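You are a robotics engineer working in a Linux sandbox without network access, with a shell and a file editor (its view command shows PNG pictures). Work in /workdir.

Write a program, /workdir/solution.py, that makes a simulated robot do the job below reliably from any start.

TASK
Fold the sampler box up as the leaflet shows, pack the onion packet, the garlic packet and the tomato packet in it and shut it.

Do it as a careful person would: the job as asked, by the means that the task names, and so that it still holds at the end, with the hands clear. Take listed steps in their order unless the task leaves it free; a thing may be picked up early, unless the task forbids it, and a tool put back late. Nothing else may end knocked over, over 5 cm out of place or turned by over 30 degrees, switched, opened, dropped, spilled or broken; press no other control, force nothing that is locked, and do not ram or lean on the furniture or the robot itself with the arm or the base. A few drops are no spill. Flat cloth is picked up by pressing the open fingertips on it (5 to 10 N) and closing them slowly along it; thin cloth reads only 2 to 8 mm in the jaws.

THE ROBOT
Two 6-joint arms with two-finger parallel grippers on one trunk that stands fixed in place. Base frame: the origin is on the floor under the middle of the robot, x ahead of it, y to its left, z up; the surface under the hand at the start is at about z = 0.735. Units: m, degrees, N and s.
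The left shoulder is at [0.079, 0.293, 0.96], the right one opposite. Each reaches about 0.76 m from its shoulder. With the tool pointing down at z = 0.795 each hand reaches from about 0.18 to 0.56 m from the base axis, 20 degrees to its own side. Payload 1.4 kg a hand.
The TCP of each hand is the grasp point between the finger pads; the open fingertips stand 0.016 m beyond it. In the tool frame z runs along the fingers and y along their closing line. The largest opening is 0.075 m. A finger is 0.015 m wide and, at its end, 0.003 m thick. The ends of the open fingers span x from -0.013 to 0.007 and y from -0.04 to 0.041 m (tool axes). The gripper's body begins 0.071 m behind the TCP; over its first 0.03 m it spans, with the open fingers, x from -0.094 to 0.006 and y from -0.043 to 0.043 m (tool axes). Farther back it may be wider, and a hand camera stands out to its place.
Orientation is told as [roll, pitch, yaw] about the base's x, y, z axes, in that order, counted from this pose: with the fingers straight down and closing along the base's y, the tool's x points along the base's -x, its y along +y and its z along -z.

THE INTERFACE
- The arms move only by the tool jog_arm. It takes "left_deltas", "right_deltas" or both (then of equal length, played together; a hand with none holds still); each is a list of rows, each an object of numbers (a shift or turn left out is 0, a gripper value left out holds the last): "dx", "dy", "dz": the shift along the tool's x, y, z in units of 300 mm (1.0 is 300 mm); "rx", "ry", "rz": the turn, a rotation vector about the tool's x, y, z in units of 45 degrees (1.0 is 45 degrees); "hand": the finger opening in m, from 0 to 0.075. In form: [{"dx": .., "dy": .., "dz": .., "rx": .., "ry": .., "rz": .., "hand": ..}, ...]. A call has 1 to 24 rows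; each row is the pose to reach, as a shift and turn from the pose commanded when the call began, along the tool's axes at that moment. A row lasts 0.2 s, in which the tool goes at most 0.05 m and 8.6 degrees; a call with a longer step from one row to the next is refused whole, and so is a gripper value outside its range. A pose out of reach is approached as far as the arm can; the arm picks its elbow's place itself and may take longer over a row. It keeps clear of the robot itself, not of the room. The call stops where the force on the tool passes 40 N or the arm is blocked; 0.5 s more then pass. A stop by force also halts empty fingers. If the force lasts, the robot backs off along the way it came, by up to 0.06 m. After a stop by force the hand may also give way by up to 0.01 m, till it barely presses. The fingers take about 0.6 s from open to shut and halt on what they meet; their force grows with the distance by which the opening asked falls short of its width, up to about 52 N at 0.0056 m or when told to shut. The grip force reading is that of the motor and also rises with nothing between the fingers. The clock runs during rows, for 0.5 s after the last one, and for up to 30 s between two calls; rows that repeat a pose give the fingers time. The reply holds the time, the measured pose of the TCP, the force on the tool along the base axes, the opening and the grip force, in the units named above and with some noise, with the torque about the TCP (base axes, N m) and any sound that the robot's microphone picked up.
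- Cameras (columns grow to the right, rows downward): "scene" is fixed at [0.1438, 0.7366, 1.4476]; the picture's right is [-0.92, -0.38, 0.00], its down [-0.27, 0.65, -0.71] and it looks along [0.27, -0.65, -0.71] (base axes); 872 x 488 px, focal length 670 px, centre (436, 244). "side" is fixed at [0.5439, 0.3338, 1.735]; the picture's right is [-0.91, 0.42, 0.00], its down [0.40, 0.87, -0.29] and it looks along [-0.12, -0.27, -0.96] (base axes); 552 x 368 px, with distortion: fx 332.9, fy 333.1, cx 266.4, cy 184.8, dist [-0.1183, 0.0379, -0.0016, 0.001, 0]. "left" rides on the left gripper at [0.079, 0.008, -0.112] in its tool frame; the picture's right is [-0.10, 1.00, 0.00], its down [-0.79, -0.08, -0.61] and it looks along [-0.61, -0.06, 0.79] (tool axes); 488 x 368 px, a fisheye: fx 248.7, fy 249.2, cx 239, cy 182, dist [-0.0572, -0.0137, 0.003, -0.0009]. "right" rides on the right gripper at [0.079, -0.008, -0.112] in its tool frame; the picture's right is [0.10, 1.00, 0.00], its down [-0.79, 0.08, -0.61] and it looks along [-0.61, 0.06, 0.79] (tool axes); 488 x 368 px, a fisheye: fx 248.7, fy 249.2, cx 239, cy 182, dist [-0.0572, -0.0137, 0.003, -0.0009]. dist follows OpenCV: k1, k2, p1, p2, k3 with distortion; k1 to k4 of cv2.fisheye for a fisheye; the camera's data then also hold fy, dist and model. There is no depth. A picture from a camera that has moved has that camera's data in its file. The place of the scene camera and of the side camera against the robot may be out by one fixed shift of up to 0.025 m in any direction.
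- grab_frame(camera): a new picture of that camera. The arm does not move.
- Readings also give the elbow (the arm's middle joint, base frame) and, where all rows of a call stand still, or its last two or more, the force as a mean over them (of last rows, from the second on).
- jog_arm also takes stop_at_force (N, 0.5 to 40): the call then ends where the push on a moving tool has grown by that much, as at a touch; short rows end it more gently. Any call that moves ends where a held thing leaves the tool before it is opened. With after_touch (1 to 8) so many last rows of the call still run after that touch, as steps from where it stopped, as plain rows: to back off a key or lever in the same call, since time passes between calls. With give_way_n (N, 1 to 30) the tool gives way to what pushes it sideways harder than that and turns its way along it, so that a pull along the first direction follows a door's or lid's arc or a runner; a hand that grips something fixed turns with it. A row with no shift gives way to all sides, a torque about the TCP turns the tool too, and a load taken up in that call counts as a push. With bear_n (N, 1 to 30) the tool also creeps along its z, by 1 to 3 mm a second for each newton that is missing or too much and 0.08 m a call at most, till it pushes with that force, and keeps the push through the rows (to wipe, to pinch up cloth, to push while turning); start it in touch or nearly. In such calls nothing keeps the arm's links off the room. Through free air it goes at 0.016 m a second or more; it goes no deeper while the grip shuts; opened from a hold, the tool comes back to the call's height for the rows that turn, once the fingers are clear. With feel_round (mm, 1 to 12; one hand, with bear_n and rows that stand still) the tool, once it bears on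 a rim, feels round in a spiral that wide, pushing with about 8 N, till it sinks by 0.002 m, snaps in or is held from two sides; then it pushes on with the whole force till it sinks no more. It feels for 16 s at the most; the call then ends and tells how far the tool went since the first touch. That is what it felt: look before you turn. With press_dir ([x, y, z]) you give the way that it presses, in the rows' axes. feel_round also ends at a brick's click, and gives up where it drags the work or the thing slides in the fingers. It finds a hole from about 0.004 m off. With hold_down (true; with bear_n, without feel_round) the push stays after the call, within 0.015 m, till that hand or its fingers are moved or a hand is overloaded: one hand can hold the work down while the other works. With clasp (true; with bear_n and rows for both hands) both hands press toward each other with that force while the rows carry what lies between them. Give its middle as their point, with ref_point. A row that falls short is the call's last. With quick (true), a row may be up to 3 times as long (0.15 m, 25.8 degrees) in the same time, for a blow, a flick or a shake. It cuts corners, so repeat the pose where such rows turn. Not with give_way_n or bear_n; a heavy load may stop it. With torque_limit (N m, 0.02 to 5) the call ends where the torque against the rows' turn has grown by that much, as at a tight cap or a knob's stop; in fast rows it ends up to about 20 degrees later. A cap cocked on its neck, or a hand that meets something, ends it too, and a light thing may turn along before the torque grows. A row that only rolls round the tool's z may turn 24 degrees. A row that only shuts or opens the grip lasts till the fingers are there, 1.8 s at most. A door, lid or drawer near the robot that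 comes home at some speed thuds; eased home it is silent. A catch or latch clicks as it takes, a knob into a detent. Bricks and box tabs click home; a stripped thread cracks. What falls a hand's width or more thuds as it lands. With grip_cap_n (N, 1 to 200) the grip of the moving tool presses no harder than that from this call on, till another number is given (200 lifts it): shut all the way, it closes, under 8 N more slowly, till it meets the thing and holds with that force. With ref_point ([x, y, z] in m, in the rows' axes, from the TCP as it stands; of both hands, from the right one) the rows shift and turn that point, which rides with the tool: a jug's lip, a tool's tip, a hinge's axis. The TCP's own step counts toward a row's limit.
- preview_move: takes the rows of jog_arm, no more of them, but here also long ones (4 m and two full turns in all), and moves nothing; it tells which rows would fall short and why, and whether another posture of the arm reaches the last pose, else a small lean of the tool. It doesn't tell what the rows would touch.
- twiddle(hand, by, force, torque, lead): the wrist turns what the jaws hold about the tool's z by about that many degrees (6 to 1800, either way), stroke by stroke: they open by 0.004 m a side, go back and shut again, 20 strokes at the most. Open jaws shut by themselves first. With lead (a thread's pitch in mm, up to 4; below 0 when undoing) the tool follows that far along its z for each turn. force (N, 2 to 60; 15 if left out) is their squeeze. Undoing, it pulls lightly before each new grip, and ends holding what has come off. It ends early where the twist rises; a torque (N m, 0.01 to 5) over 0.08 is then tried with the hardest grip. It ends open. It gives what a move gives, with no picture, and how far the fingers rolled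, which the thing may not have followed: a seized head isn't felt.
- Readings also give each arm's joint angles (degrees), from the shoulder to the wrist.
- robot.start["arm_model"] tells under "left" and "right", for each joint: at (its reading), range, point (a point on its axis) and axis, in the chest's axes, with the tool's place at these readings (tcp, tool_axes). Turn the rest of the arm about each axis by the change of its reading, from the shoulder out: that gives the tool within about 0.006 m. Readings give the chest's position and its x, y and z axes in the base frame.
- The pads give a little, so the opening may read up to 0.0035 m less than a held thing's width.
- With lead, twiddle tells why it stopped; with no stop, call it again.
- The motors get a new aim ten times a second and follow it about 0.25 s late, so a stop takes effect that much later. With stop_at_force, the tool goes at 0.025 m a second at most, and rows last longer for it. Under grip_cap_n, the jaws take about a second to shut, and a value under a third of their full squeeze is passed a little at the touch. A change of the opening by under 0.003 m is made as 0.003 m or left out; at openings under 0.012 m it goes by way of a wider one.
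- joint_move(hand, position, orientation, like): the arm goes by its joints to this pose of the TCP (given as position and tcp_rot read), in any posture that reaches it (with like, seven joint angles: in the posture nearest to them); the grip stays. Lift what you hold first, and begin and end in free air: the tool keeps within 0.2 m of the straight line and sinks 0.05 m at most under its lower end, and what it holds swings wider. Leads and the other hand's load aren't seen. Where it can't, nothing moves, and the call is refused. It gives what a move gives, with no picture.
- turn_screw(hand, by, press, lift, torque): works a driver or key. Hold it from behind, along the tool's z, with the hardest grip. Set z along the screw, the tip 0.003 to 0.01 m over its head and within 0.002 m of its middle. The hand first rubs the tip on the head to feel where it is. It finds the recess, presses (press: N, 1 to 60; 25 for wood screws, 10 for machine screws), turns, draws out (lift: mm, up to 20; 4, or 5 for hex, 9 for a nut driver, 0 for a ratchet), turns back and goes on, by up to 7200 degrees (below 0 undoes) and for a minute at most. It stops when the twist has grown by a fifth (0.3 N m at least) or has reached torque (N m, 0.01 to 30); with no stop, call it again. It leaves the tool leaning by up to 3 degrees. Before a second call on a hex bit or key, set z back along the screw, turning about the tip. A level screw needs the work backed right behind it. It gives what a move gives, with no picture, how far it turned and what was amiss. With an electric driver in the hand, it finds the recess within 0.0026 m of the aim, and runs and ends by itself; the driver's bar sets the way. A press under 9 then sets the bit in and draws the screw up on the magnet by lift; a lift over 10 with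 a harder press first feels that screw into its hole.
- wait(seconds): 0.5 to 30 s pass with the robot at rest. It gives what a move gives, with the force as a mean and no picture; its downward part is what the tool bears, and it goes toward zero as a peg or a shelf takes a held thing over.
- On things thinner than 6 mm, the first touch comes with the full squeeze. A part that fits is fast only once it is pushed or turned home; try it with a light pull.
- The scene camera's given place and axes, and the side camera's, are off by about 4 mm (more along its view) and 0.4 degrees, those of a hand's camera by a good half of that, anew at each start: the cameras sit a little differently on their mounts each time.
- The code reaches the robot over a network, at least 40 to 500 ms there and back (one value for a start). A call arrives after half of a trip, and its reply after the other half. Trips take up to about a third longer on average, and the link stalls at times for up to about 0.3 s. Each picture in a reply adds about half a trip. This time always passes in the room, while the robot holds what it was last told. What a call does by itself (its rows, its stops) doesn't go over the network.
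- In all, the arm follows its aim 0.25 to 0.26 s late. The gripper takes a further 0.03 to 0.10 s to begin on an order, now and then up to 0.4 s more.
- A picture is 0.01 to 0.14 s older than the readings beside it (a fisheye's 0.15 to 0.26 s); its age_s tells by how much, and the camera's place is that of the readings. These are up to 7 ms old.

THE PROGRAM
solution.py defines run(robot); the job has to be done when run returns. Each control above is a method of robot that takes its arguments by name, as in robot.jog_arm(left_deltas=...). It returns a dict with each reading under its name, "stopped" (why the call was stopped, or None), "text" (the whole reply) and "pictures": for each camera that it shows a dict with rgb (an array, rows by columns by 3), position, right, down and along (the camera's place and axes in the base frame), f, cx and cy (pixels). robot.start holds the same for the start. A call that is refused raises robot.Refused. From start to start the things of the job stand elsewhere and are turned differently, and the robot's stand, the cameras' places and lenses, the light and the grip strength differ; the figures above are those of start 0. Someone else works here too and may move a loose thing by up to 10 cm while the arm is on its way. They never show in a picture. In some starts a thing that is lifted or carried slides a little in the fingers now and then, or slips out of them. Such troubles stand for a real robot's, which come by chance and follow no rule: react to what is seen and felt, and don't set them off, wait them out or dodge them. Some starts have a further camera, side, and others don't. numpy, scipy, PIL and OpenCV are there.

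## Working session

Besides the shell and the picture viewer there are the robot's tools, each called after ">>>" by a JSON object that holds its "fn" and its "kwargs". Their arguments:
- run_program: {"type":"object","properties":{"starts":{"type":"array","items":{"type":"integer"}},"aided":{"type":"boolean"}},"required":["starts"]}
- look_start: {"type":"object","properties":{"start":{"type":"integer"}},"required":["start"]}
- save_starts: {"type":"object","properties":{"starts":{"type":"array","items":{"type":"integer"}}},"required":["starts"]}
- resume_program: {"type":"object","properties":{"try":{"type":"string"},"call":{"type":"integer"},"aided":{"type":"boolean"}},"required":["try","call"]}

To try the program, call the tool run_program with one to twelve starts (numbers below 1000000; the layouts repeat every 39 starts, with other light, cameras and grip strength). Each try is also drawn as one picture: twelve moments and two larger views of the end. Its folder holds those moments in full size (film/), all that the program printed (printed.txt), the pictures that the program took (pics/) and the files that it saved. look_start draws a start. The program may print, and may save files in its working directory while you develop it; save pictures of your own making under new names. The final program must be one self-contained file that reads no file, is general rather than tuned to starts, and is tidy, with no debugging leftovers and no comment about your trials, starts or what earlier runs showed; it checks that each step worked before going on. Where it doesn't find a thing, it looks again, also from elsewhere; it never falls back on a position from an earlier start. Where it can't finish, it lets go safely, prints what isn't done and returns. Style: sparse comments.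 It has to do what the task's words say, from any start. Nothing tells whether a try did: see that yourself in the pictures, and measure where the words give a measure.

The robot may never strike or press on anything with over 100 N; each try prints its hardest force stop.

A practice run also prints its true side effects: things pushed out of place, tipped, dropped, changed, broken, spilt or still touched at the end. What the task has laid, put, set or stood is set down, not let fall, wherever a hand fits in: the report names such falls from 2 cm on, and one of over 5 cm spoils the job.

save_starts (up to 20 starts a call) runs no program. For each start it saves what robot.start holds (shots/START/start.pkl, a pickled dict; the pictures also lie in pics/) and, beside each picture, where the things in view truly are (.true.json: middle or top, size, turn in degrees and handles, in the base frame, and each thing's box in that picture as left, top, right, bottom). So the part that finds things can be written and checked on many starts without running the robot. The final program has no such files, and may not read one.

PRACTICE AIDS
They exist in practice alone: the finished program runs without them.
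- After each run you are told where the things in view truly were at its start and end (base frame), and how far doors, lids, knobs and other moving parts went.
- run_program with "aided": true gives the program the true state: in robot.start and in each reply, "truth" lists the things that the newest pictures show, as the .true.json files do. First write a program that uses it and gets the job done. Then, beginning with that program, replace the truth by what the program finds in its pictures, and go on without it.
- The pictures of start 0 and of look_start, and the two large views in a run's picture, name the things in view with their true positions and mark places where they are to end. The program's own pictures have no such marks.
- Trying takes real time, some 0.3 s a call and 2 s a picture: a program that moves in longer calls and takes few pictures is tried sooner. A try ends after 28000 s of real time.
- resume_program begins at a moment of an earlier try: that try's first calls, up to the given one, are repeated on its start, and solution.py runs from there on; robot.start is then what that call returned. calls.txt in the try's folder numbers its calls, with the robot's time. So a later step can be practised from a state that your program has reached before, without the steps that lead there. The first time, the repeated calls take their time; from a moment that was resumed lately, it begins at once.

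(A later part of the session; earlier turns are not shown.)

```bash
cd /workdir/dev; ls -la; wc -l *.py; cat mk.sh last.sh; cat a_core.py
```

```text
total 168
drwxr-xr-x 3 agent agent  4096 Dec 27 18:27 .
drwxr-xr-x 7 agent agent  4096 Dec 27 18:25 ..
-rw-r--r-- 1 agent agent 16039 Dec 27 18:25 a_core.py
-rw-r--r-- 1 agent agent 14156 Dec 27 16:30 b_box.py
-rw-r--r-- 1 agent agent  4905 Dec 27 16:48 c_reach.py
-rw-r--r-- 1 agent agent  8012 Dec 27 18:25 d_moves.py
-rw-r--r-- 1 agent agent  9621 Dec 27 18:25 devlib.py
-rw-r--r-- 1 agent agent 14662 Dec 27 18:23 e_job.py
-rwxr-xr-x 1 agent agent    48 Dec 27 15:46 last.sh
-rw-r--r-- 1 agent agent  1045 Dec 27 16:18 lay.py
-rwxr-xr-x 1 agent agent   139 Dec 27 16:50 mk.sh
-rw-r--r-- 1 agent agent   595 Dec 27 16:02 mont.py
-rw-r--r-- 1 agent agent  1738 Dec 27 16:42 off.py
-rw-r--r-- 1 agent agent   233 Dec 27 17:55 off2.py
drwxr-xr-x 2 agent agent  4096 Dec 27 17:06 old
-rw-r--r-- 1 agent agent  1862 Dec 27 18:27 s11_sides.py
-rw-r--r-- 1 agent agent  1855 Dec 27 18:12 s11_survey.py
-rw-r--r-- 1 agent agent  1863 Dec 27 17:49 s4_sides.py
-rw-r--r-- 1 agent agent  1857 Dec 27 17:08 s4_survey.py
-rw-r--r-- 1 agent agent   648 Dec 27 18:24 t10.py
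-rw-r--r-- 1 agent agent   595 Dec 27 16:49 t5.py
-rw-r--r-- 1 agent agent   888 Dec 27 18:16 t7.py
-rw-r--r-- 1 agent agent   710 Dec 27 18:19 t8.py
-rw-r--r-- 1 agent agent  1844 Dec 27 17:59 t9.py
-rw-r--r-- 1 agent agent   246 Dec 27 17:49 x3.py
-rw-r--r-- 1 agent agent   305 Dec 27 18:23 x4.py
-rw-r--r-- 1 agent agent  1534 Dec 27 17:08 x6.py
-rw-r--r-- 1 agent agent   956 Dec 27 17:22 x7.py
-rw-r--r-- 1 agent agent  2650 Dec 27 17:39 x8.py
  391 a_core.py
  282 b_box.py
   96 c_reach.py
  157 d_moves.py
  136 devlib.py
  267 e_job.py
   18 lay.py
    7 mont.py
   27 off.py
    7 off2.py
    1 s11_sides.py
    1 s11_survey.py
    1 s4_sides.py
    1 s4_survey.py
   10 t10.py
    9 t5.py
   13 t7.py
    9 t8.py
   34 t9.py
    6 x3.py
    8 x4.py
   23 x6.py
   15 x7.py
   38 x8.py
 1557 total
#!/bin/bash
cd /workdir/dev; cat [a-g]_*.py devlib.py "$@" > ../solution.py; python3 -m py_compile ../solution.py && rm -rf ../__pycache__
ls -d /workdir/runs/* | tail -${1:-1} | head -1
"""Fold the sampler box, pack the three packets in it and shut it."""
import heapq
from functools import lru_cache

import numpy as np
import cv2
from scipy.ndimage import map_coordinates
from scipy.spatial.transform import Rotation as Rot

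TABLE = 0.735
HANDS = ('left', 'right')
DOWN = np.diag([-1.0, 1.0, -1.0])
JOINTS = [0, 1, 3, 4, 5, 6]
EX, EY, EZ = np.eye(3)
STIFFNESS = np.array([80.0, 80, 80, 10, 10, 10])
LAG = np.radians([[-0.27, -1.05, -1.1, -0.75, -0.65, -0.6], [0.27, 1.05, 0.7, 0.7, 0.65, 0.65]])
TIP = np.array([0, 0, 0.016])


class Trouble(Exception):
    pass


# ---------------------------------------------------------------- geometry

def unit(v):
    v = np.asarray(v, float)
    return v / (np.linalg.norm(v, axis=-1, keepdims=True) + 1e-12)


def skew(v):
    return np.array([[0, -v[2], v[1]], [v[2], 0, -v[0]], [-v[1], v[0], 0.0]])


def expm(w):
    a = np.sqrt(w[0] ** 2 + w[1] ** 2 + w[2] ** 2)
    if a < 1e-12:
        return np.eye(3)
    k = skew(w) / a
    return np.eye(3) + np.sin(a) * k + (1 - np.cos(a)) * k @ k


def logm(R):
    v = np.array([R[2, 1] - R[1, 2], R[0, 2] - R[2, 0], R[1, 0] - R[0, 1]]) / 2
    s, c = np.linalg.norm(v), (np.trace(R) - 1) / 2
    if c < -0.99:
        return Rot.from_matrix(R).as_rotvec()
    return v if s < 1e-9 else v * np.arctan2(s, c) / s


def rot(axis, degrees):
    return expm(unit(axis) * np.radians(degrees))


def pose(R=None, p=(0, 0, 0)):
    T = np.eye(4)
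    if R is not None:
        T[:3, :3] = R
    T[:3, 3] = p
    return T


def inv(T):
    return pose(T[:3, :3].T, -T[:3, :3].T @ T[:3, 3])


def carry(T, P):
    return np.asarray(P) @ T[:3, :3].T + T[:3, 3]


def about(point, axis, degrees):
    R = rot(axis, degrees)
    return pose(R, point - R @ point)


def shifted(T, d):
    return pose(T[:3, :3], T[:3, 3] + d)


def blend(A, B, s):
    return pose(expm(s * logm(B[:3, :3] @ A[:3, :3].T)) @ A[:3, :3], A[:3, 3] + s * (B[:3, 3] - A[:3, 3]))


def gap(A, B):
    return np.linalg.norm(A[:3, 3] - B[:3, 3]), np.degrees(np.linalg.norm(logm(A[:3, :3].T @ B[:3, :3])))


def wrap(degrees):
    return (degrees + 180) % 360 - 180


def mm(*v):
    return np.array(v, float) / 1000


def axes(along, side):
    """Tool axes with the fingers pointing along `along` and tool x as near to `side` as may be."""
    z = unit(along)
    x = unit(np.asarray(side, float) - z * np.dot(side, z))
    return np.column_stack([x, np.cross(z, x), z])


# ---------------------------------------------------------------- arms

class Way:
    """A point of a path: tool pose, opening, the force to exert at the tool's point `at`, the box as it will be.
    `order` is the opening to ask for where the jaws are to squeeze."""

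    def __init__(self, T, jaw=0.0, force=(0, 0, 0), box=None, at=TIP, speed=None, torque=0, order=None):
        self.T, self.jaw, self.force, self.box, self.at, self.speed = T, jaw, np.array(force, float), box, at, speed
        self.torque, self.order = torque, order
        self.wrench = np.r_[force, np.cross(T[:3, :3] @ at, force) + torque]

    @property
    def grip(self):
        return self.jaw if self.order is None else self.order

    def but(self, **changes):
        return Way(**{**{k: v for k, v in vars(self).items() if k not in ('wrench', 'touch')}, **changes})

    def free(self, shift=(0, 0, 0)):
        return Way(shifted(self.T, shift), self.jaw, box=self.box)

    def back(self, distance):
        return self.free(distance * unit(EZ - self.T[:3, 2]))


class Arm:
    """Kinematics of one arm, its commanded pose and what is known of its errors."""

    def __init__(self, name, start):
        model, chest = start['arm_model'][name], np.array(start['chest position'])
        self.name = name
        self.at = np.radians(model['at'])[JOINTS]
        self.limits = np.radians(model['range'])[JOINTS]
        self.points = np.array(model['point'])[JOINTS] + chest
        self.axes = unit(np.array(model['axis'])[JOINTS])
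        self.home = pose(Rot.from_matrix(np.array(model['tool_axes']).T).as_matrix(), np.array(model['tcp']) + chest)
        self.offset, self.seat = np.zeros(6), np.eye(4)
        self.lag = LAG.copy()
        self.read(start)
        self.let_go()

    def read(self, reply):
        n = self.name
        self.seen = pose(Rot.from_euler('xyz', reply[n + '_tcp_rot'], degrees=True).as_matrix() @ DOWN, reply[n + '_position'])
        coarse = np.radians(reply[n + '_joint angles'])[JOINTS]
        self.q = (coarse + self.ik(self.seen, coarse)[0]) / 2
        self.opening = reply[n + '_opening']
        self.force = np.array(reply.get(n + '_mean force', reply[n + '_force']))

    def fk(self, q, jacobian=False):
        R, t, A, P = np.eye(3), np.zeros(3), [], []
        for axis, point, turn in zip(self.axes, self.points, q - self.at):
            A.append(R @ axis)
            P.append(R @ point + t)
            R = R @ expm(axis * turn)
            t = P[-1] - R @ point
        T = pose(R, t) @ self.home
        if not jacobian:
            return T
        A, D = np.array(A).T, (T[:3, 3] - np.array(P)).T
        return T, np.vstack([A[[1, 2, 0]] * D[[2, 0, 1]] - A[[2, 0, 1]] * D[[1, 2, 0]], A])

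    def ik(self, T, q):
        for _ in range(40):
            now, J = self.fk(q, True)
            e = np.r_[T[:3, 3] - now[:3, 3], logm(T[:3, :3] @ now[:3, :3].T)]
            if np.abs(e).max() < 2e-5:
                return q, True
            step = np.linalg.solve(J.T @ J + 1e-5 * np.eye(6), J.T @ e)
            q = q + step * min(1, 0.4 / np.abs(step).max())
        return q, False

    def joints_for(self, T, q):
        q, ok = self.ik(T, q + self.offset)
        return q - self.offset, ok

    def reaching(self, T, q):
        """Joint angles within their limits that put the tool at a pose or close by."""
        q, ok = self.joints_for(T, q)
        within = np.clip(q, self.limits[:, 0] + 0.02, self.limits[:, 1] - 0.02)
        if not ok or np.abs(within - q).max() > 0.12:
            raise Trouble('the %s arm cannot reach %s' % (self.name, np.round(T[:3, 3], 3)))
        return within

    @property
    def tool(self):
        return self.fk(self.q + self.offset)

    @property
    def goal(self):
        return self.fk(self.q_goal + self.offset)

    def lead(self, way):
        return np.where(way > 0, self.lag[1], -self.lag[0]) * way

    def learn(self):
        """At rest in free air, each joint's error shows how it lags here in the direction it last went."""
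        self.lag = np.clip(self.lag + (np.outer([-1, 1], self.way) > 0.9) * (self.q_goal - self.q), LAG - 0.02, LAG + 0.02)

    def row(self, T):
        D = inv(self.cmd) @ T
        return dict(zip(('dx', 'dy', 'dz', 'rx', 'ry', 'rz'), np.r_[D[:3, 3] / 0.3, logm(D[:3, :3]) * 4 / np.pi].tolist()))

    def let_go(self):
        """After a call that was cut short the command is about where the arm stands."""
        self.cmd, self.q_cmd, self.q_goal, self.synced = self.seen, self.q, self.q, False
        self.way, self.wrench, self.jaw = np.zeros(6), np.zeros(6), self.opening

    def bearable(self, q, wrench):
        """How far the joints yield to a load, and the share of it at which the arm does not yet count as blocked."""
        J = self.fk(q, True)[1]
        yielding = J.T @ wrench / STIFFNESS
        return yielding, 1 / max(1, np.linalg.norm(J[:3] @ yielding) / 0.095)

    def sag(self, q, wrench):
        return np.multiply(*self.bearable(q, wrench)) if wrench.any() else 0


class Rig:
    """Moves both arms along paths, leading each joint by the lag that its friction causes."""

    def __init__(self, robot):
        self.robot = robot
        self.arms = {h: Arm(h, robot.start) for h in HANDS}
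        self.cameras = [c for c in ('scene', 'side') if c in robot.start['pictures']]
        self.places = {}

    def take(self, reply):
        self.reply = reply
        for arm in self.arms.values():
            arm.read(reply)
        return reply

    def jump(self, hand, T):
        """An absolute move, after which the commanded pose is known again."""
        arm = self.arms[hand]
        q, _ = arm.joints_for(T, arm.q)
        cmd = arm.fk(q)
        angles = Rot.from_matrix(cmd[:3, :3] @ DOWN).as_euler('xyz', degrees=True)
        self.take(self.robot.joint_move(hand=hand, position=cmd[:3, 3].tolist(), orientation=angles.tolist()))
        arm.cmd, arm.q_cmd, arm.q_goal, arm.wrench, arm.synced = cmd, q, q, np.zeros(6), True
        arm.way = np.clip((q - arm.q) / arm.lag[1], -1, 1)

    def send(self, rows, **options):
        """rows: for each hand a list of (joint command, opening)."""
        count = max(len(r) for r in rows.values())
        rows = {h: r + [r[-1]] * (count - len(r)) for h, r in rows.items()}
        last = {h: (self.arms[h].q_cmd, self.arms[h].cmd) for h in rows}
        steps = {h: [] for h in rows}
        for i in range(count):
            gaps = [gap(last[h][1], self.arms[h].fk(rows[h][i][0])) for h in rows]
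            n = int(max(max(d / 0.045, a / 7.8) for d, a in gaps)) + 1
            for h in rows:
                q0, (q1, jaw) = last[h][0], rows[h][i]
                for k in range(1, n + 1):
                    q = q0 + (q1 - q0) * k / n
                    steps[h].append((q, self.arms[h].fk(q), jaw))
                last[h] = steps[h][-1][:2]
        for i in range(0, len(steps[next(iter(rows))]), 24):
            call = {}
            for h in rows:
                arm, call[h + '_deltas'] = self.arms[h], []
                for q, T, jaw in steps[h][i:i + 24]:
                    row = arm.row(T)
                    if abs(jaw - arm.jaw) > 1e-6:
                        row['hand'] = arm.jaw = float(np.clip(jaw, 0, 0.075))
                    call[h + '_deltas'].append(row)
                arm.q_cmd, arm.cmd = q, T
            reply = self.take(self.robot.jog_arm(**call, **options))
            amiss = reply['stopped'] or next((line for line in reply['text'].splitlines() if 'out of reach' in line), None)
            if amiss:
                for h in rows:
                    self.arms[h].let_go()
                raise Trouble(amiss)

    def move(self, speed=0.12, turn=35, squeeze=None, closing=0.08, **paths):
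        """Follow equally long lists of Ways, with one hand or both."""
        last = {h: Way(self.arms[h].goal, self.arms[h].jaw, self.arms[h].wrench[:3]) for h in paths}
        for h in paths:
            last[h].wrench = self.arms[h].wrench
        q, steps = {h: self.arms[h].q_goal for h in paths}, {h: [] for h in paths}
        for ways in zip(*paths.values()):
            ways, seconds = dict(zip(paths, ways)), 0.1
            for h, way in ways.items():
                d, a = gap(last[h].T, way.T)
                d += np.linalg.norm(way.force - last[h].force) / 500
                seconds = max(seconds, d / (way.speed or speed), a / turn, abs(way.grip - last[h].grip) / closing)
            n = int(seconds * 5 + 0.99)
            for h, way in ways.items():
                arm, old = self.arms[h], last[h]
                for s in np.arange(1, n + 1) / n:
                    q[h] = arm.reaching(blend(old.T, way.T, s), q[h])
                    steps[h].append((q[h], old.grip + (way.grip - old.grip) * s, old.wrench + (way.wrench - old.wrench) * s))
            last = ways
        self.follow(steps, **({'grip_cap_n': squeeze} if squeeze else {}))

    def allowed(self, **paths):
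        """Whether the robot would go through these Ways without falling short."""
        call = {}
        for h, ways in paths.items():
            arm, q, call[h + '_deltas'] = self.arms[h], self.arms[h].q_goal, []
            for way in ways[:24]:
                q, _ = arm.joints_for(way.T, q)
                call[h + '_deltas'].append(arm.row(arm.fk(q + arm.sag(q, 1.15 * way.wrench))))
        return 'would fall short' not in self.robot.preview_move(**call)['text']

    def follow(self, steps, **options):
        """steps: for each hand a list of (joint angles, opening, wrench to exert)."""
        rows = {}
        for h in steps:
            arm, rows[h] = self.arms[h], []
            for q, jaw, wrench in steps[h]:
                arm.way = np.clip(arm.way + (q - arm.q_goal) / np.radians(0.12), -1, 1)
                rows[h].append((q + arm.lead(arm.way) + arm.sag(q, wrench), jaw))
                arm.q_goal, arm.wrench = q, wrench
            rows[h].append(rows[h][-1])
        self.send(rows, **options)

    def grip(self, hand, opening, **options):
        self.send({hand: [(self.arms[hand].q_cmd, opening)] * 2}, **options)

    def rest(self, seconds):
        self.take(self.robot.wait(seconds=seconds))

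    def picture(self, camera):
        cam = Camera(self.robot.grab_frame(camera=camera)['pictures'][camera], self.arms.get(camera))
        cam.T = self.places.get(camera, cam.T)
        cam.links = np.vstack([limb(arm, arm.tool, 0)[1][:7] for arm in self.arms.values() if arm is not cam.arm])
        return cam


# ---------------------------------------------------------------- cameras

class Camera:
    def __init__(self, shot, arm=None):
        self.rgb, self.arm = shot['rgb'], arm
        self.lens = {k: shot.get(k) for k in ('f', 'fy', 'cx', 'cy', 'dist', 'model')}
        R = Rot.from_matrix(np.column_stack([shot['right'], shot['down'], shot['along']])).as_matrix()
        self.T = pose(R, shot['position'])
        if arm is not None:
            self.mount = arm.seat @ inv(arm.seen) @ self.T
            self.q, self.T = arm.q, arm.tool @ self.mount
        self.filtered, self.links = None, []

    def pivot(self):
        return self.T[:3, 3] if self.arm is None else (self.T @ inv(self.mount))[:3, 3]

    def inside(self, u):
        height, width = self.rgb.shape[:2]
        ok = (u[..., 0] > 4) & (u[..., 0] < width - 5) & (u[..., 1] > 4) & (u[..., 1] < height - 5)
        if self.lens['model'] == 'fisheye':
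            ok &= np.hypot(u[..., 0] - self.lens['cx'], u[..., 1] - self.lens['cy']) < 0.93 * self.lens['f']
        return ok

    def layers(self):
        """Log pictures of red over blue and of brightness; also finds the table's tint and what counts as dark."""
        if self.filtered is None:
            logs = np.log(cv2.GaussianBlur(self.rgb.astype(np.float32), (0, 0), 0.7) + 4)
            self.filtered = warm, light = logs[..., 0] - logs[..., 2], logs.mean(-1)
            u = self.project(np.mgrid[0.3:0.75:0.01, -0.35:0.6:0.01, TABLE:TABLE + 0.5].reshape(3, -1).T)
            col, row = u[self.inside(u)].astype(int).T
            if len(col) < 50:
                row, col = np.mgrid[50:300:10, 100:400:10].reshape(2, -1)
            self.dark = np.percentile(light[row, col], 75) - 0.95
            self.neutral = np.percentile(warm[row, col][light[row, col] > self.dark + 0.3], 15) + 0.02
            for *centre, radius in self.links:
                depth = (centre - self.T[:3, 3]) @ self.T[:3, 2]
                if depth > 0.1:
                    cv2.circle(light, tuple(map(int, self.project(centre))), int(1.1 * self.lens['f'] * radius / depth), 0, -1)
        return self.filtered

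    def project(self, P):
        x, y, z = np.moveaxis((np.asarray(P) - self.T[:3, 3]) @ self.T[:3, :3], -1, 0)
        lens = self.lens
        if lens['model'] == 'fisheye':
            r = np.hypot(x, y) + 1e-12
            t, k = np.minimum(np.arctan2(r, z), 1.5), lens['dist']
            t2 = t * t
            g = t * (1 + t2 * (k[0] + t2 * (k[1] + t2 * (k[2] + t2 * k[3])))) / r
            u, v = x * g, y * g
        else:
            z = np.maximum(z, 0.01)
            u, v = np.clip(x / z, -1.5, 1.5), np.clip(y / z, -1.5, 1.5)
            if lens['dist'] is not None:
                k1, k2, p1, p2, k3 = lens['dist']
                r2 = u * u + v * v
                g = 1 + r2 * (k1 + r2 * (k2 + r2 * k3))
                u, v = u * g + 2 * p1 * u * v + p2 * (r2 + 2 * u * u), v * g + p1 * (r2 + 2 * v * v) + 2 * p2 * u * v
        return np.stack([lens['f'] * u + lens['cx'], (lens['fy'] or lens['f']) * v + lens['cy']], -1)
```

```bash
cd /workdir/dev; cat b_box.py c_reach.py
```

```text
# ---------------------------------------------------------------- the box

HALF = 0.0015
SIDES = {'left': -1, 'right': 1}


class Panel:
    """A convex piece of the blank. Box axes: x to its right side, y to its lid, origin in the floor's middle."""

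    def __init__(self, outline, parent=None, hinge=(0, 0), out=(0, 1)):
        V = np.array(outline, float) / 1000
        if np.sum(V[:, 0] * np.roll(V[:, 1], -1) - V[:, 1] * np.roll(V[:, 0], -1)) < 0:
            V = V[::-1]
        self.V = np.c_[V, np.zeros(len(V))]
        self.normals = np.cross(unit(np.roll(self.V, -1, 0) - self.V), EZ)
        self.bounds = (self.normals * self.V).sum(1)
        self.parent, self.hinge, self.out = parent, mm(*hinge, 0), np.array([*out, 0.0])
        self.axis = np.cross(self.out, EZ)
        self.depth = ((self.V - self.hinge) @ self.out).max()
        points, normals = [], []
        for a, b, n in zip(self.V, np.roll(self.V, -1, 0), self.normals):
            count = int(np.linalg.norm(b - a) / 0.005)
            points += [a + (b - a) * (k + 0.5) / count for k in range(count)]
            normals += [n] * count
        self.rim, self.rim_normals = np.array(points), np.array(normals)
        grid = np.mgrid[-0.15:0.15:0.012, -0.18:0.29:0.012, 0:1].reshape(3, -1).T
        self.cloud = np.vstack([self.V, self.rim, grid[self.outside(grid) < -0.004]])

    def outside(self, P):
        return (P @ self.normals.T - self.bounds).max(-1)


def both(half):
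    return half + [(-x, y) for x, y in half[::-1]]


def blank():
    panels = {
        'floor': Panel(both([(96.5, -69), (96.5, 69)])),
        'front wall': Panel(both([(96.5, -116), (96.5, -69)]), 'floor', (0, -69), (0, -1)),
        'wall top': Panel(both([(94, -123), (94, -116)]), 'front wall', (0, -116), (0, -1)),
        'inner wall': Panel(both([(91, -168), (93.5, -123)]), 'wall top', (0, -123), (0, -1)),
        'back wall': Panel(both([(96.5, 69), (96.5, 116)]), 'floor', (0, 69)),
        'lid': Panel(both([(92.3, 116), (92.3, 244)]), 'back wall', (0, 116)),
        'lid flap': Panel(both([(86.5, 244), (76, 282.5)]), 'lid', (0, 244)),
    }
    for side, s in SIDES.items():
        def add(name, outline, parent, hinge, out):
            panels[side + name] = Panel([(s * x, y) for x, y in outline], parent, (s * hinge[0], hinge[1]), (s * out[0], out[1]))
        add(' side', [(96.5, -65.7), (143.5, -65.7), (143.5, 65.7), (96.5, 65.7)], 'floor', (96.5, 0), (1, 0))
        add(' front ear', [(99.5, -65.7), (141.5, -65.7), (141.5, -105), (131, -125), (99.5, -125)], side + ' side', (120, -65.7), (0, -1))
        add(' back ear', [(99.5, 65.7), (141.5, 65.7), (141.5, 99), (131, 119), (99.5, 119)], side + ' side', (120, 65.7), (0, 1))
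        add(' lid wing', [(92.3, 237), (131, 221), (131, 165), (122, 147), (112, 135), (103, 127), (92.3, 122)], 'lid', (92.3, 190), (1, 0))
    return panels


PANELS = blank()
NAMES = list(PANELS)
RIM = np.vstack([p.rim for p in PANELS.values()])
RIM_NORMALS = np.vstack([p.rim_normals for p in PANELS.values()])
RIM_OWNER = np.concatenate([[i] * len(p.rim) for i, p in enumerate(PANELS.values())])
TABS = (np.abs(np.abs(RIM[:, 0]) - 0.0525) < 0.018) & (RIM[:, 1] < -0.1679)
RIM[TABS, 1] -= 0.003


def lineage(name):
    return [] if name is None else [name] + lineage(PANELS[name].parent)


MOVED_BY = {n: np.array([n in lineage(m) for m in NAMES]) for n in NAMES}


class Box:
    """Where the box lies and how far each crease is bent, in degrees."""

    def __init__(self, T, angles=None):
        self.T, self.angles = T, dict(angles or dict.fromkeys(NAMES[1:], 0.0))
        self.frames = {'floor': T}
        for name in NAMES[1:]:
            p = PANELS[name]
            self.frames[name] = self.frames[p.parent] @ about(p.hinge, p.axis, self.angles[name])
        self.stack = np.array([self.frames[n] for n in NAMES])

    @staticmethod
    def lying(x, y, yaw, angles=None):
        return Box(pose(rot(EZ, yaw), (x, y, TABLE + HALF)), angles)

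    @property
    def place(self):
        return np.array([*self.T[:2, 3], np.degrees(np.arctan2(self.T[1, 0], self.T[0, 0]))])

    def bent(self, changes):
        return Box(self.T, {**self.angles, **changes})

    def crease(self, name):
        """Axes at a crease, fixed to the parent: x along it, y out over the unbent panel, z up from it."""
        p = PANELS[name]
        return self.frames[p.parent] @ pose(np.column_stack([p.axis, p.out, EZ]), p.hinge)

    def cloud(self, names=NAMES):
        return np.vstack([carry(self.frames[n], PANELS[n].cloud) for n in names])

    def cast(self, eye, P):
        """How far beyond each point the ray from the eye meets each panel, inf for a miss."""
        rays = P - eye
        length = np.linalg.norm(rays, axis=1)
        hits = np.full((len(NAMES), len(P)), np.inf)
        for i, name in enumerate(NAMES):
            F = self.frames[name]
            o, d = (eye - F[:3, 3]) @ F[:3, :3], rays @ F[:3, :3]
            s = -o[2] / np.where(np.abs(d[:, 2]) < 1e-9, 1e-9, d[:, 2])
            met = (s > 0) & (PANELS[name].outside(o + s[:, None] * d) < 0.0005)
            hits[i, met] = ((s - 1) * length)[met]
        return hits


# ---------------------------------------------------------------- seeing the box

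class Edges:
    """The edges of the box that a camera should see, and what its picture has across them."""

    def __init__(self, cam, box, only=None):
        pick = np.ones(len(RIM), bool) if only is None else only[RIM_OWNER]
        owner, eye = RIM_OWNER[pick], cam.T[:3, 3]
        F = box.stack[owner]
        P = np.einsum('nij,nj->ni', F[:, :3, :3], RIM[pick]) + F[:, :3, 3]
        out, face = np.einsum('nij,nj->ni', F[:, :3, :3], RIM_NORMALS[pick]), F[:, :3, 2]
        along = np.cross(face, out)
        across = unit(np.cross(along, P - eye))
        across *= np.sign((across * out).sum(1))[:, None]
        P = P + face * (HALF * np.sign((across * face).sum(1)))[:, None]
        far = np.linalg.norm(P - eye, axis=1)
        u = cam.project(P)
        t = cam.project(P + along * 1e-3) - u
        n = unit(t[:, ::-1] * [1, -1])
        n *= np.sign(((cam.project(P + across * 1e-3) - u) * n).sum(1))[:, None]
        own = np.arange(len(NAMES))[:, None] == owner
        front = np.where(own, np.inf, box.cast(eye, P)).min(0)
        step = np.maximum(far * 3.5 / cam.lens['f'], 0.004)
        behind = np.where(own, np.inf, box.cast(eye, P + across * step[:, None])).min(0)
        stepped = (behind > 0.012) & (P[:, 2] > TABLE + 0.01)
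        keep = (front > -0.004) & (np.isinf(behind) | stepped) & cam.inside(u)
        keep &= np.linalg.norm(t, axis=1) > 0.2 * cam.lens['f'] * 1e-3 / far
        self.cam, self.P, self.u, self.n = cam, P[keep], u[keep], n[keep]
        self.owner, self.free = owner[keep], np.isinf(behind)[keep]

    def search(self, reach):
        """For each edge point the offset in pixels of the best edge within reach, its strength, and if it is in view."""
        s = np.arange(-reach - 1.5, reach + 1.6, 0.5)
        at = self.u[:, None] + s[None, :, None] * self.n[:, None]
        warm, light = (map_coordinates(layer, [at[..., 1], at[..., 0]], order=1) for layer in self.cam.layers())
        clear = np.minimum(light[:, :-6], light[:, 6:]) > self.cam.dark
        colour = (warm[:, 1:-5] - warm[:, 5:-1]) / 0.2
        shade = np.abs(light[:, 2:-4] - light[:, 4:-2]) / 0.1 * (np.minimum(warm[:, :-6], warm[:, 6:]) > self.cam.neutral + 0.25)
        response = np.where(self.free[:, None], colour, shade) * clear
        best = (response * (1 - 0.3 * (s[3:-3] / (reach + 1)) ** 2)).argmax(1)
        rows, k = np.arange(len(best)), np.clip(best, 1, response.shape[1] - 2)
        a, b, c = response[rows, k - 1], response[rows, k], response[rows, k + 1]
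        fine = np.clip(0.5 * (a - c) / np.minimum(a - 2 * b + c, -1e-6), -1, 1)
        return s[3:-3][k] + 0.5 * fine, response[rows, best], clear[:, clear.shape[1] // 2]

    def rates(self):
        """Pixels across each edge per metre of motion of its point."""
        return np.stack([((self.cam.project(self.P + e * 1e-4) - self.u) * self.n).sum(1) / 1e-4 for e in np.eye(3)], 1)


def support(cams, box, only=None, reach=1.5):
    """Evidence for a state of the box: edges found where they should be, less those missing in plain view."""
    found = seen = 0
    for cam in cams:
        edges = Edges(cam, box, only)
        if len(edges.u):
            _, strength, clear = edges.search(reach)
            weight = np.where(edges.free, 1, 0.6) * clear
            found, seen = found + (weight * np.clip(strength, 0, 1)).sum(), seen + weight.sum()
    return found, seen


def fit(cams, box, loose=(), reaches=(8, 5, 3, 2), sway=(0.002, 0.007), arms=(), slide=0.02):
    """Refine the box's place and its loose creases, and the joint offsets and camera seats of `arms`.
    Each hand camera may also be out by about `sway` (m, rad). Gives the box and the edge points that agree."""
    n = 3 + len(loose)
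    spread = [slide, slide, slide * 6] + [0.2] * len(loose)
    for cam in cams:
        spread += np.repeat((0.015, 0.007) if cam.arm is None and arms else sway, 3).tolist()
    spread += ([0.03] * 6 + [0.002] * 3 + [0.004] * 3) * len(arms)
    prior, total, agree = 1 / np.array(spread) ** 2, np.zeros(len(spread)), np.zeros(len(NAMES))
    twists, first = np.zeros((len(cams), 6, len(prior))), n + 6 * len(cams)
    for i, cam in enumerate(cams):
        twists[i, :, n + 6 * i:n + 6 * i + 6] = np.eye(6)
        if cam.arm in arms:
            (T, J), k = cam.arm.fk(cam.q + cam.arm.offset, True), first + 12 * arms.index(cam.arm)
            R = T[:3, :3]
            twists[i, :, k:k + 12] = np.c_[J, np.block([[R, R @ skew(cam.mount[:3, 3])], [0 * R, R]])]
    for reach in reaches:
        rows, offsets, weights, owners = [], [], [], []
        for cam, twist in zip(cams, twists):
            edges = Edges(cam, box)
            if not len(edges.u):
                continue
            offset, strength, _ = edges.search(reach)
            g = edges.rates()
            A = -np.c_[g, np.cross(edges.P - cam.pivot(), g)] @ twist
            A[:, :2], A[:, 2] = g[:, :2], (g * np.cross(EZ, edges.P - box.T[:3, 3])).sum(1)
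            for k, name in enumerate(loose):
                C = box.crease(name)
                A[:, 3 + k] = (g * np.cross(C[:3, 0], edges.P - C[:3, 3])).sum(1) * MOVED_BY[name][edges.owner]
            rows.append(A)
            offsets.append(offset)
            weights.append((strength > 0.5) * np.where(edges.free, 1, 0.25))
            owners.append(edges.owner)
        if not rows:
            break
        A, y, w0, owner = np.vstack(rows), np.concatenate(offsets), np.concatenate(weights), np.concatenate(owners)
        w = w0
        for scale in np.geomspace(reach, max(0.7, reach / 5), 6):
            x = np.linalg.solve(A.T @ (A * w[:, None]) + np.diag(prior), A.T @ (w * y) - prior * total)
            w = w0 / (1 + ((y - A @ x) / scale) ** 2) ** 2
        total += x
        agree = np.bincount(owner[w > 0.3 * w0 + 1e-9], minlength=len(NAMES))
        angles = {**box.angles, **{name: box.angles[name] + np.degrees(x[3 + k]) for k, name in enumerate(loose)}}
        box = Box.lying(*(box.place + [x[0], x[1], np.degrees(x[2])]), angles)
        for cam, twist in zip(cams, twists):
            d, p = twist @ x, cam.pivot()
            cam.T = pose(expm(d[3:]), p + d[:3] - expm(d[3:]) @ p) @ cam.T
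    for i, arm in enumerate(arms):
        d = total[first + 12 * i:first + 12 * i + 12]
        p = next(cam.mount[:3, 3] for cam in cams if cam.arm is arm)
        arm.offset, arm.seat = arm.offset + d[:6], pose(expm(d[9:]), p + d[6:9] - expm(d[9:]) @ p) @ arm.seat
    return box, agree


def sweep(cams, box, name, low, high, step=2.5):
    """The angle of one crease that the pictures bear out best, and the evidence for it."""
    scores = []
    for angle in np.arange(low, high + 0.1, step):
        found, seen = support(cams, box.bent({name: angle}), MOVED_BY[name], 2)
        scores.append((found - 0.45 * seen, angle))
    score, angle = max(scores)
    return float(angle), score


class Plan:
    """The table top as seen from above, 4 mm to the cell."""
    CELL, X0, Y0 = 0.004, -0.05, -0.75
    X, Y = np.meshgrid(X0 + CELL * np.arange(260), Y0 + CELL * np.arange(400), indexing='ij')

    @classmethod
    def view(cls, cam, height=HALF):
        u = cam.project(np.stack([cls.X, cls.Y, np.full_like(cls.X, TABLE + height)], -1)).astype(np.float32)
        warm, light = (cv2.remap(layer, u[..., 0], u[..., 1], cv2.INTER_LINEAR) for layer in cam.layers())
        return warm - cam.neutral, cam.inside(u) & (light > cam.dark)

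    @classmethod
    def cells(cls, P):
        return (np.asarray(P)[..., :2] - [cls.X0, cls.Y0]) / cls.CELL


def locate(cams, box, yaws, radius):
    """Coarse search for the card's outline within a radius of where the box is thought to be."""
    maps = []
    for cam in cams:
        warm, valid = Plan.view(cam)
        maps.append(np.pad(np.clip((warm - 0.33) / 0.12, -1, 1) * valid, 90).astype(np.float32))
    near = np.hypot(Plan.X - box.T[0, 3], Plan.Y - box.T[1, 3]) < radius
    best = (-np.inf, box)
    for yaw in yaws:
        turned, score = Box.lying(*box.place[:2], yaw, box.angles), 0
        for cam, brown in zip(cams, maps):
            eye, shape = cam.T[:3, 3], np.zeros((181, 181), np.uint8)
            for name in NAMES:
                V = carry(turned.frames[name], PANELS[name].V)
                V = eye + (V - eye) * ((eye[2] - TABLE) / np.maximum(eye[2] - V[:, 2], 0.03))[:, None]
                cv2.fillConvexPoly(shape, np.int32(((V - turned.T[:3, 3])[:, 1::-1] / Plan.CELL + 90) * 16), 1, shift=4)
            ring = cv2.dilate(shape, np.ones((11, 11), np.uint8)) - shape
            score = score + cv2.matchTemplate(brown, shape.astype(np.float32) - 1.5 * ring.astype(np.float32), cv2.TM_CCORR) / shape.sum()
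        i = np.unravel_index(np.where(near, score, -9).argmax(), near.shape)
        if score[i] > best[0]:
            best = (score[i], Box.lying(Plan.X[i], Plan.Y[i], yaw, box.angles))
    return best[1], best[0]


# ---------------------------------------------------------------- reach and clearance

WRIST = mm(-43.7, 0, -166.5)
BODY = np.array([(-18, 22, -88, 28), (-18, -22, -88, 28), (-70, 22, -88, 30), (-70, -22, -88, 30), (-44, 0, -118, 36),
                 (-44, 0, -160, 38), (8, 0, -128, 16), (34, 0, -126, 15), (58, 0, -124, 15), (85, 0, -122, 23)]) / 1000
ARM_RADII = np.array([45, 45, 50, 42, 42, 42, 47, 45, 44]) / 1000
STAND_FRONT, STAND_TOP = 0.162, 0.9


@lru_cache(maxsize=256)
def skin(jaw, finger=0):
    """Points on one finger (1 or -1, by its side in y) or on both, in tool axes."""
    z = np.r_[16:-14:-2.0, -14:-67:-4.0]
    back, thick = np.interp(z, [-60, -42, 16], [-94, -55, -6]), np.interp(z, [-65, -15, 16], [25, 8, 3])
    return np.vstack([np.c_[7 + (back - 7) * u, s * (500 * jaw + thick * v), z]
                      for s in ([finger] if finger else [-1, 1]) for u, v in ((0, 0), (0, 1), (0.5, 1), (1, 1), (1, 0))]) / 1000


def balls(jaw):
    """The hand as spheres: centres in tool axes, and radii."""
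    finger = np.array([(0, 2, 8, 9), (-8, 3, -9, 16), (-19, 7, -33, 24), (-16, 12, -58, 24), (-58, 12, -56, 27)]) / 1000
    return np.vstack([BODY, finger + [0, jaw / 2, 0, 0], finger * [1, -1, 1, 1] - [0, jaw / 2, 0, 0]])


def posture(arm, T):
    """Closed-form joint angles for tool poses T[..., 4, 4], the degrees to spare, and sphere centres along the arm."""
    side = 1 if arm.name == 'right' else -1
    X, Z, W = T[..., :3, 0], T[..., :3, 2], T[..., :3, 3] + T[..., :3, :3] @ WRIST
    foot = np.array([*arm.points[0, :2], arm.points[1, 2]])
    azimuth = np.arctan2(W[..., 1] - foot[1], W[..., 0] - foot[0])
    u = np.stack([np.cos(azimuth), np.sin(azimuth), 0 * azimuth], -1)

    def towards(angle):
        return u * np.sin(angle)[..., None] + EZ * np.cos(angle)[..., None]
    pitch = np.arctan2((Z * u).sum(-1), Z[..., 2]) % (2 * np.pi)
    swing = np.arccos(np.clip(side * (Z * np.cross(EZ, u)).sum(-1), -1, 1))
    n = towards(pitch - np.pi / 2)
    roll = side * np.arctan2(-(np.cross(n, X) * Z).sum(-1), -(n * X).sum(-1))
    S, K = foot + 0.02 * u, W - 0.0739 * towards(pitch)
    r, h = ((K - S) * u).sum(-1), (K - S)[..., 2]
    a, b = 0.264, 0.2522
    cos = (r * r + h * h - a * a - b * b) / (2 * a * b)
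    bend = np.arccos(np.clip(cos, -1, 1))
    lift = np.arctan2(r, h) - np.arctan2(b * np.sin(bend), a + b * np.cos(bend))
    elbow = bend + np.radians(13.76)
    q = np.stack([side * azimuth, lift, elbow, pitch - lift - elbow, swing, roll], -1)
    spare = np.degrees(np.minimum(q - arm.limits[:, 0], arm.limits[:, 1] - q).min(-1))
    spare = np.minimum(spare, np.degrees(bend) - 22 - 100 * np.maximum(cos - 1, 0))
    spare = np.minimum(spare, 68 - np.abs(np.degrees(swing) - 90))
    E = S + a * towards(lift)
    chain = [S + (E - S) * k / 3 for k in (1, 2, 3)] + [E + (K - E) * k / 4 for k in (1, 2, 3, 4)] + [W, W + 0.05 * n]
    return q, spare, np.stack(chain, -2)


def limb(arm, T, jaw):
    """Degrees to spare, and spheres (x, y, z, radius) that cover the arm and its hand, for poses T[..., 4, 4]."""
    _, spare, chain = posture(arm, T)
    hand = balls(jaw)
    centres = np.concatenate([chain, hand[:, :3] @ np.swapaxes(T[..., :3, :3], -1, -2) + T[..., None, :3, 3]], -2)
    radii = np.broadcast_to(np.r_[ARM_RADII, hand[:, 3]], centres.shape[:-1])
    stand = (np.maximum(centres[..., 0] - STAND_FRONT, centres[..., 2] - STAND_TOP) - radii)[..., 6:].min(-1)
    return np.minimum(spare, 4 + 800 * stand), np.concatenate([centres, radii[..., None]], -1)


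def commanded(arm, way):
    """The pose that has to be asked for to exert a Way's force."""
    q = posture(arm, way.T)[0]
    return arm.fk(q + arm.sag(q, way.wrench)) if way.wrench.any() else way.T


def apart(A, B):
    """Least distance between two sets of spheres."""
    a, b = A[..., :3], B[..., :3]
    square = (a * a).sum(-1)[..., :, None] + (b * b).sum(-1)[..., None, :] - 2 * a @ np.swapaxes(b, -1, -2)
    return (np.sqrt(np.maximum(square, 0)) - A[..., :, None, 3] - B[..., None, :, 3]).min((-1, -2))


def off_card(box, P, radii=0, skip=()):
    """Least distance of points P[..., n, 3] from the box's panels."""
    best = np.full(P.shape[:-2], 1.0)
    for name in NAMES:
        if name not in skip:
            F = box.frames[name]
            local = (P - F[:3, 3]) @ F[:3, :3]
            d = np.hypot(np.maximum(PANELS[name].outside(local), 0), local[..., 2]) - HALF - radii
            best = np.minimum(best, d.min(-1))
    return best


def hand_off_card(box, T, jaw, skip=(), touch=()):
    """Clearance of a hand from the card. The fingers may meet the panels in `touch`, nothing counts against `skip`."""
    def placed(P):
        return P @ np.swapaxes(T[..., :3, :3], -1, -2) + T[..., None, :3, 3]
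    return np.minimum(off_card(box, placed(skin(jaw)), 0.001, (*skip, *touch)), off_card(box, placed(BODY[:, :3]), BODY[:, 3], skip))
```

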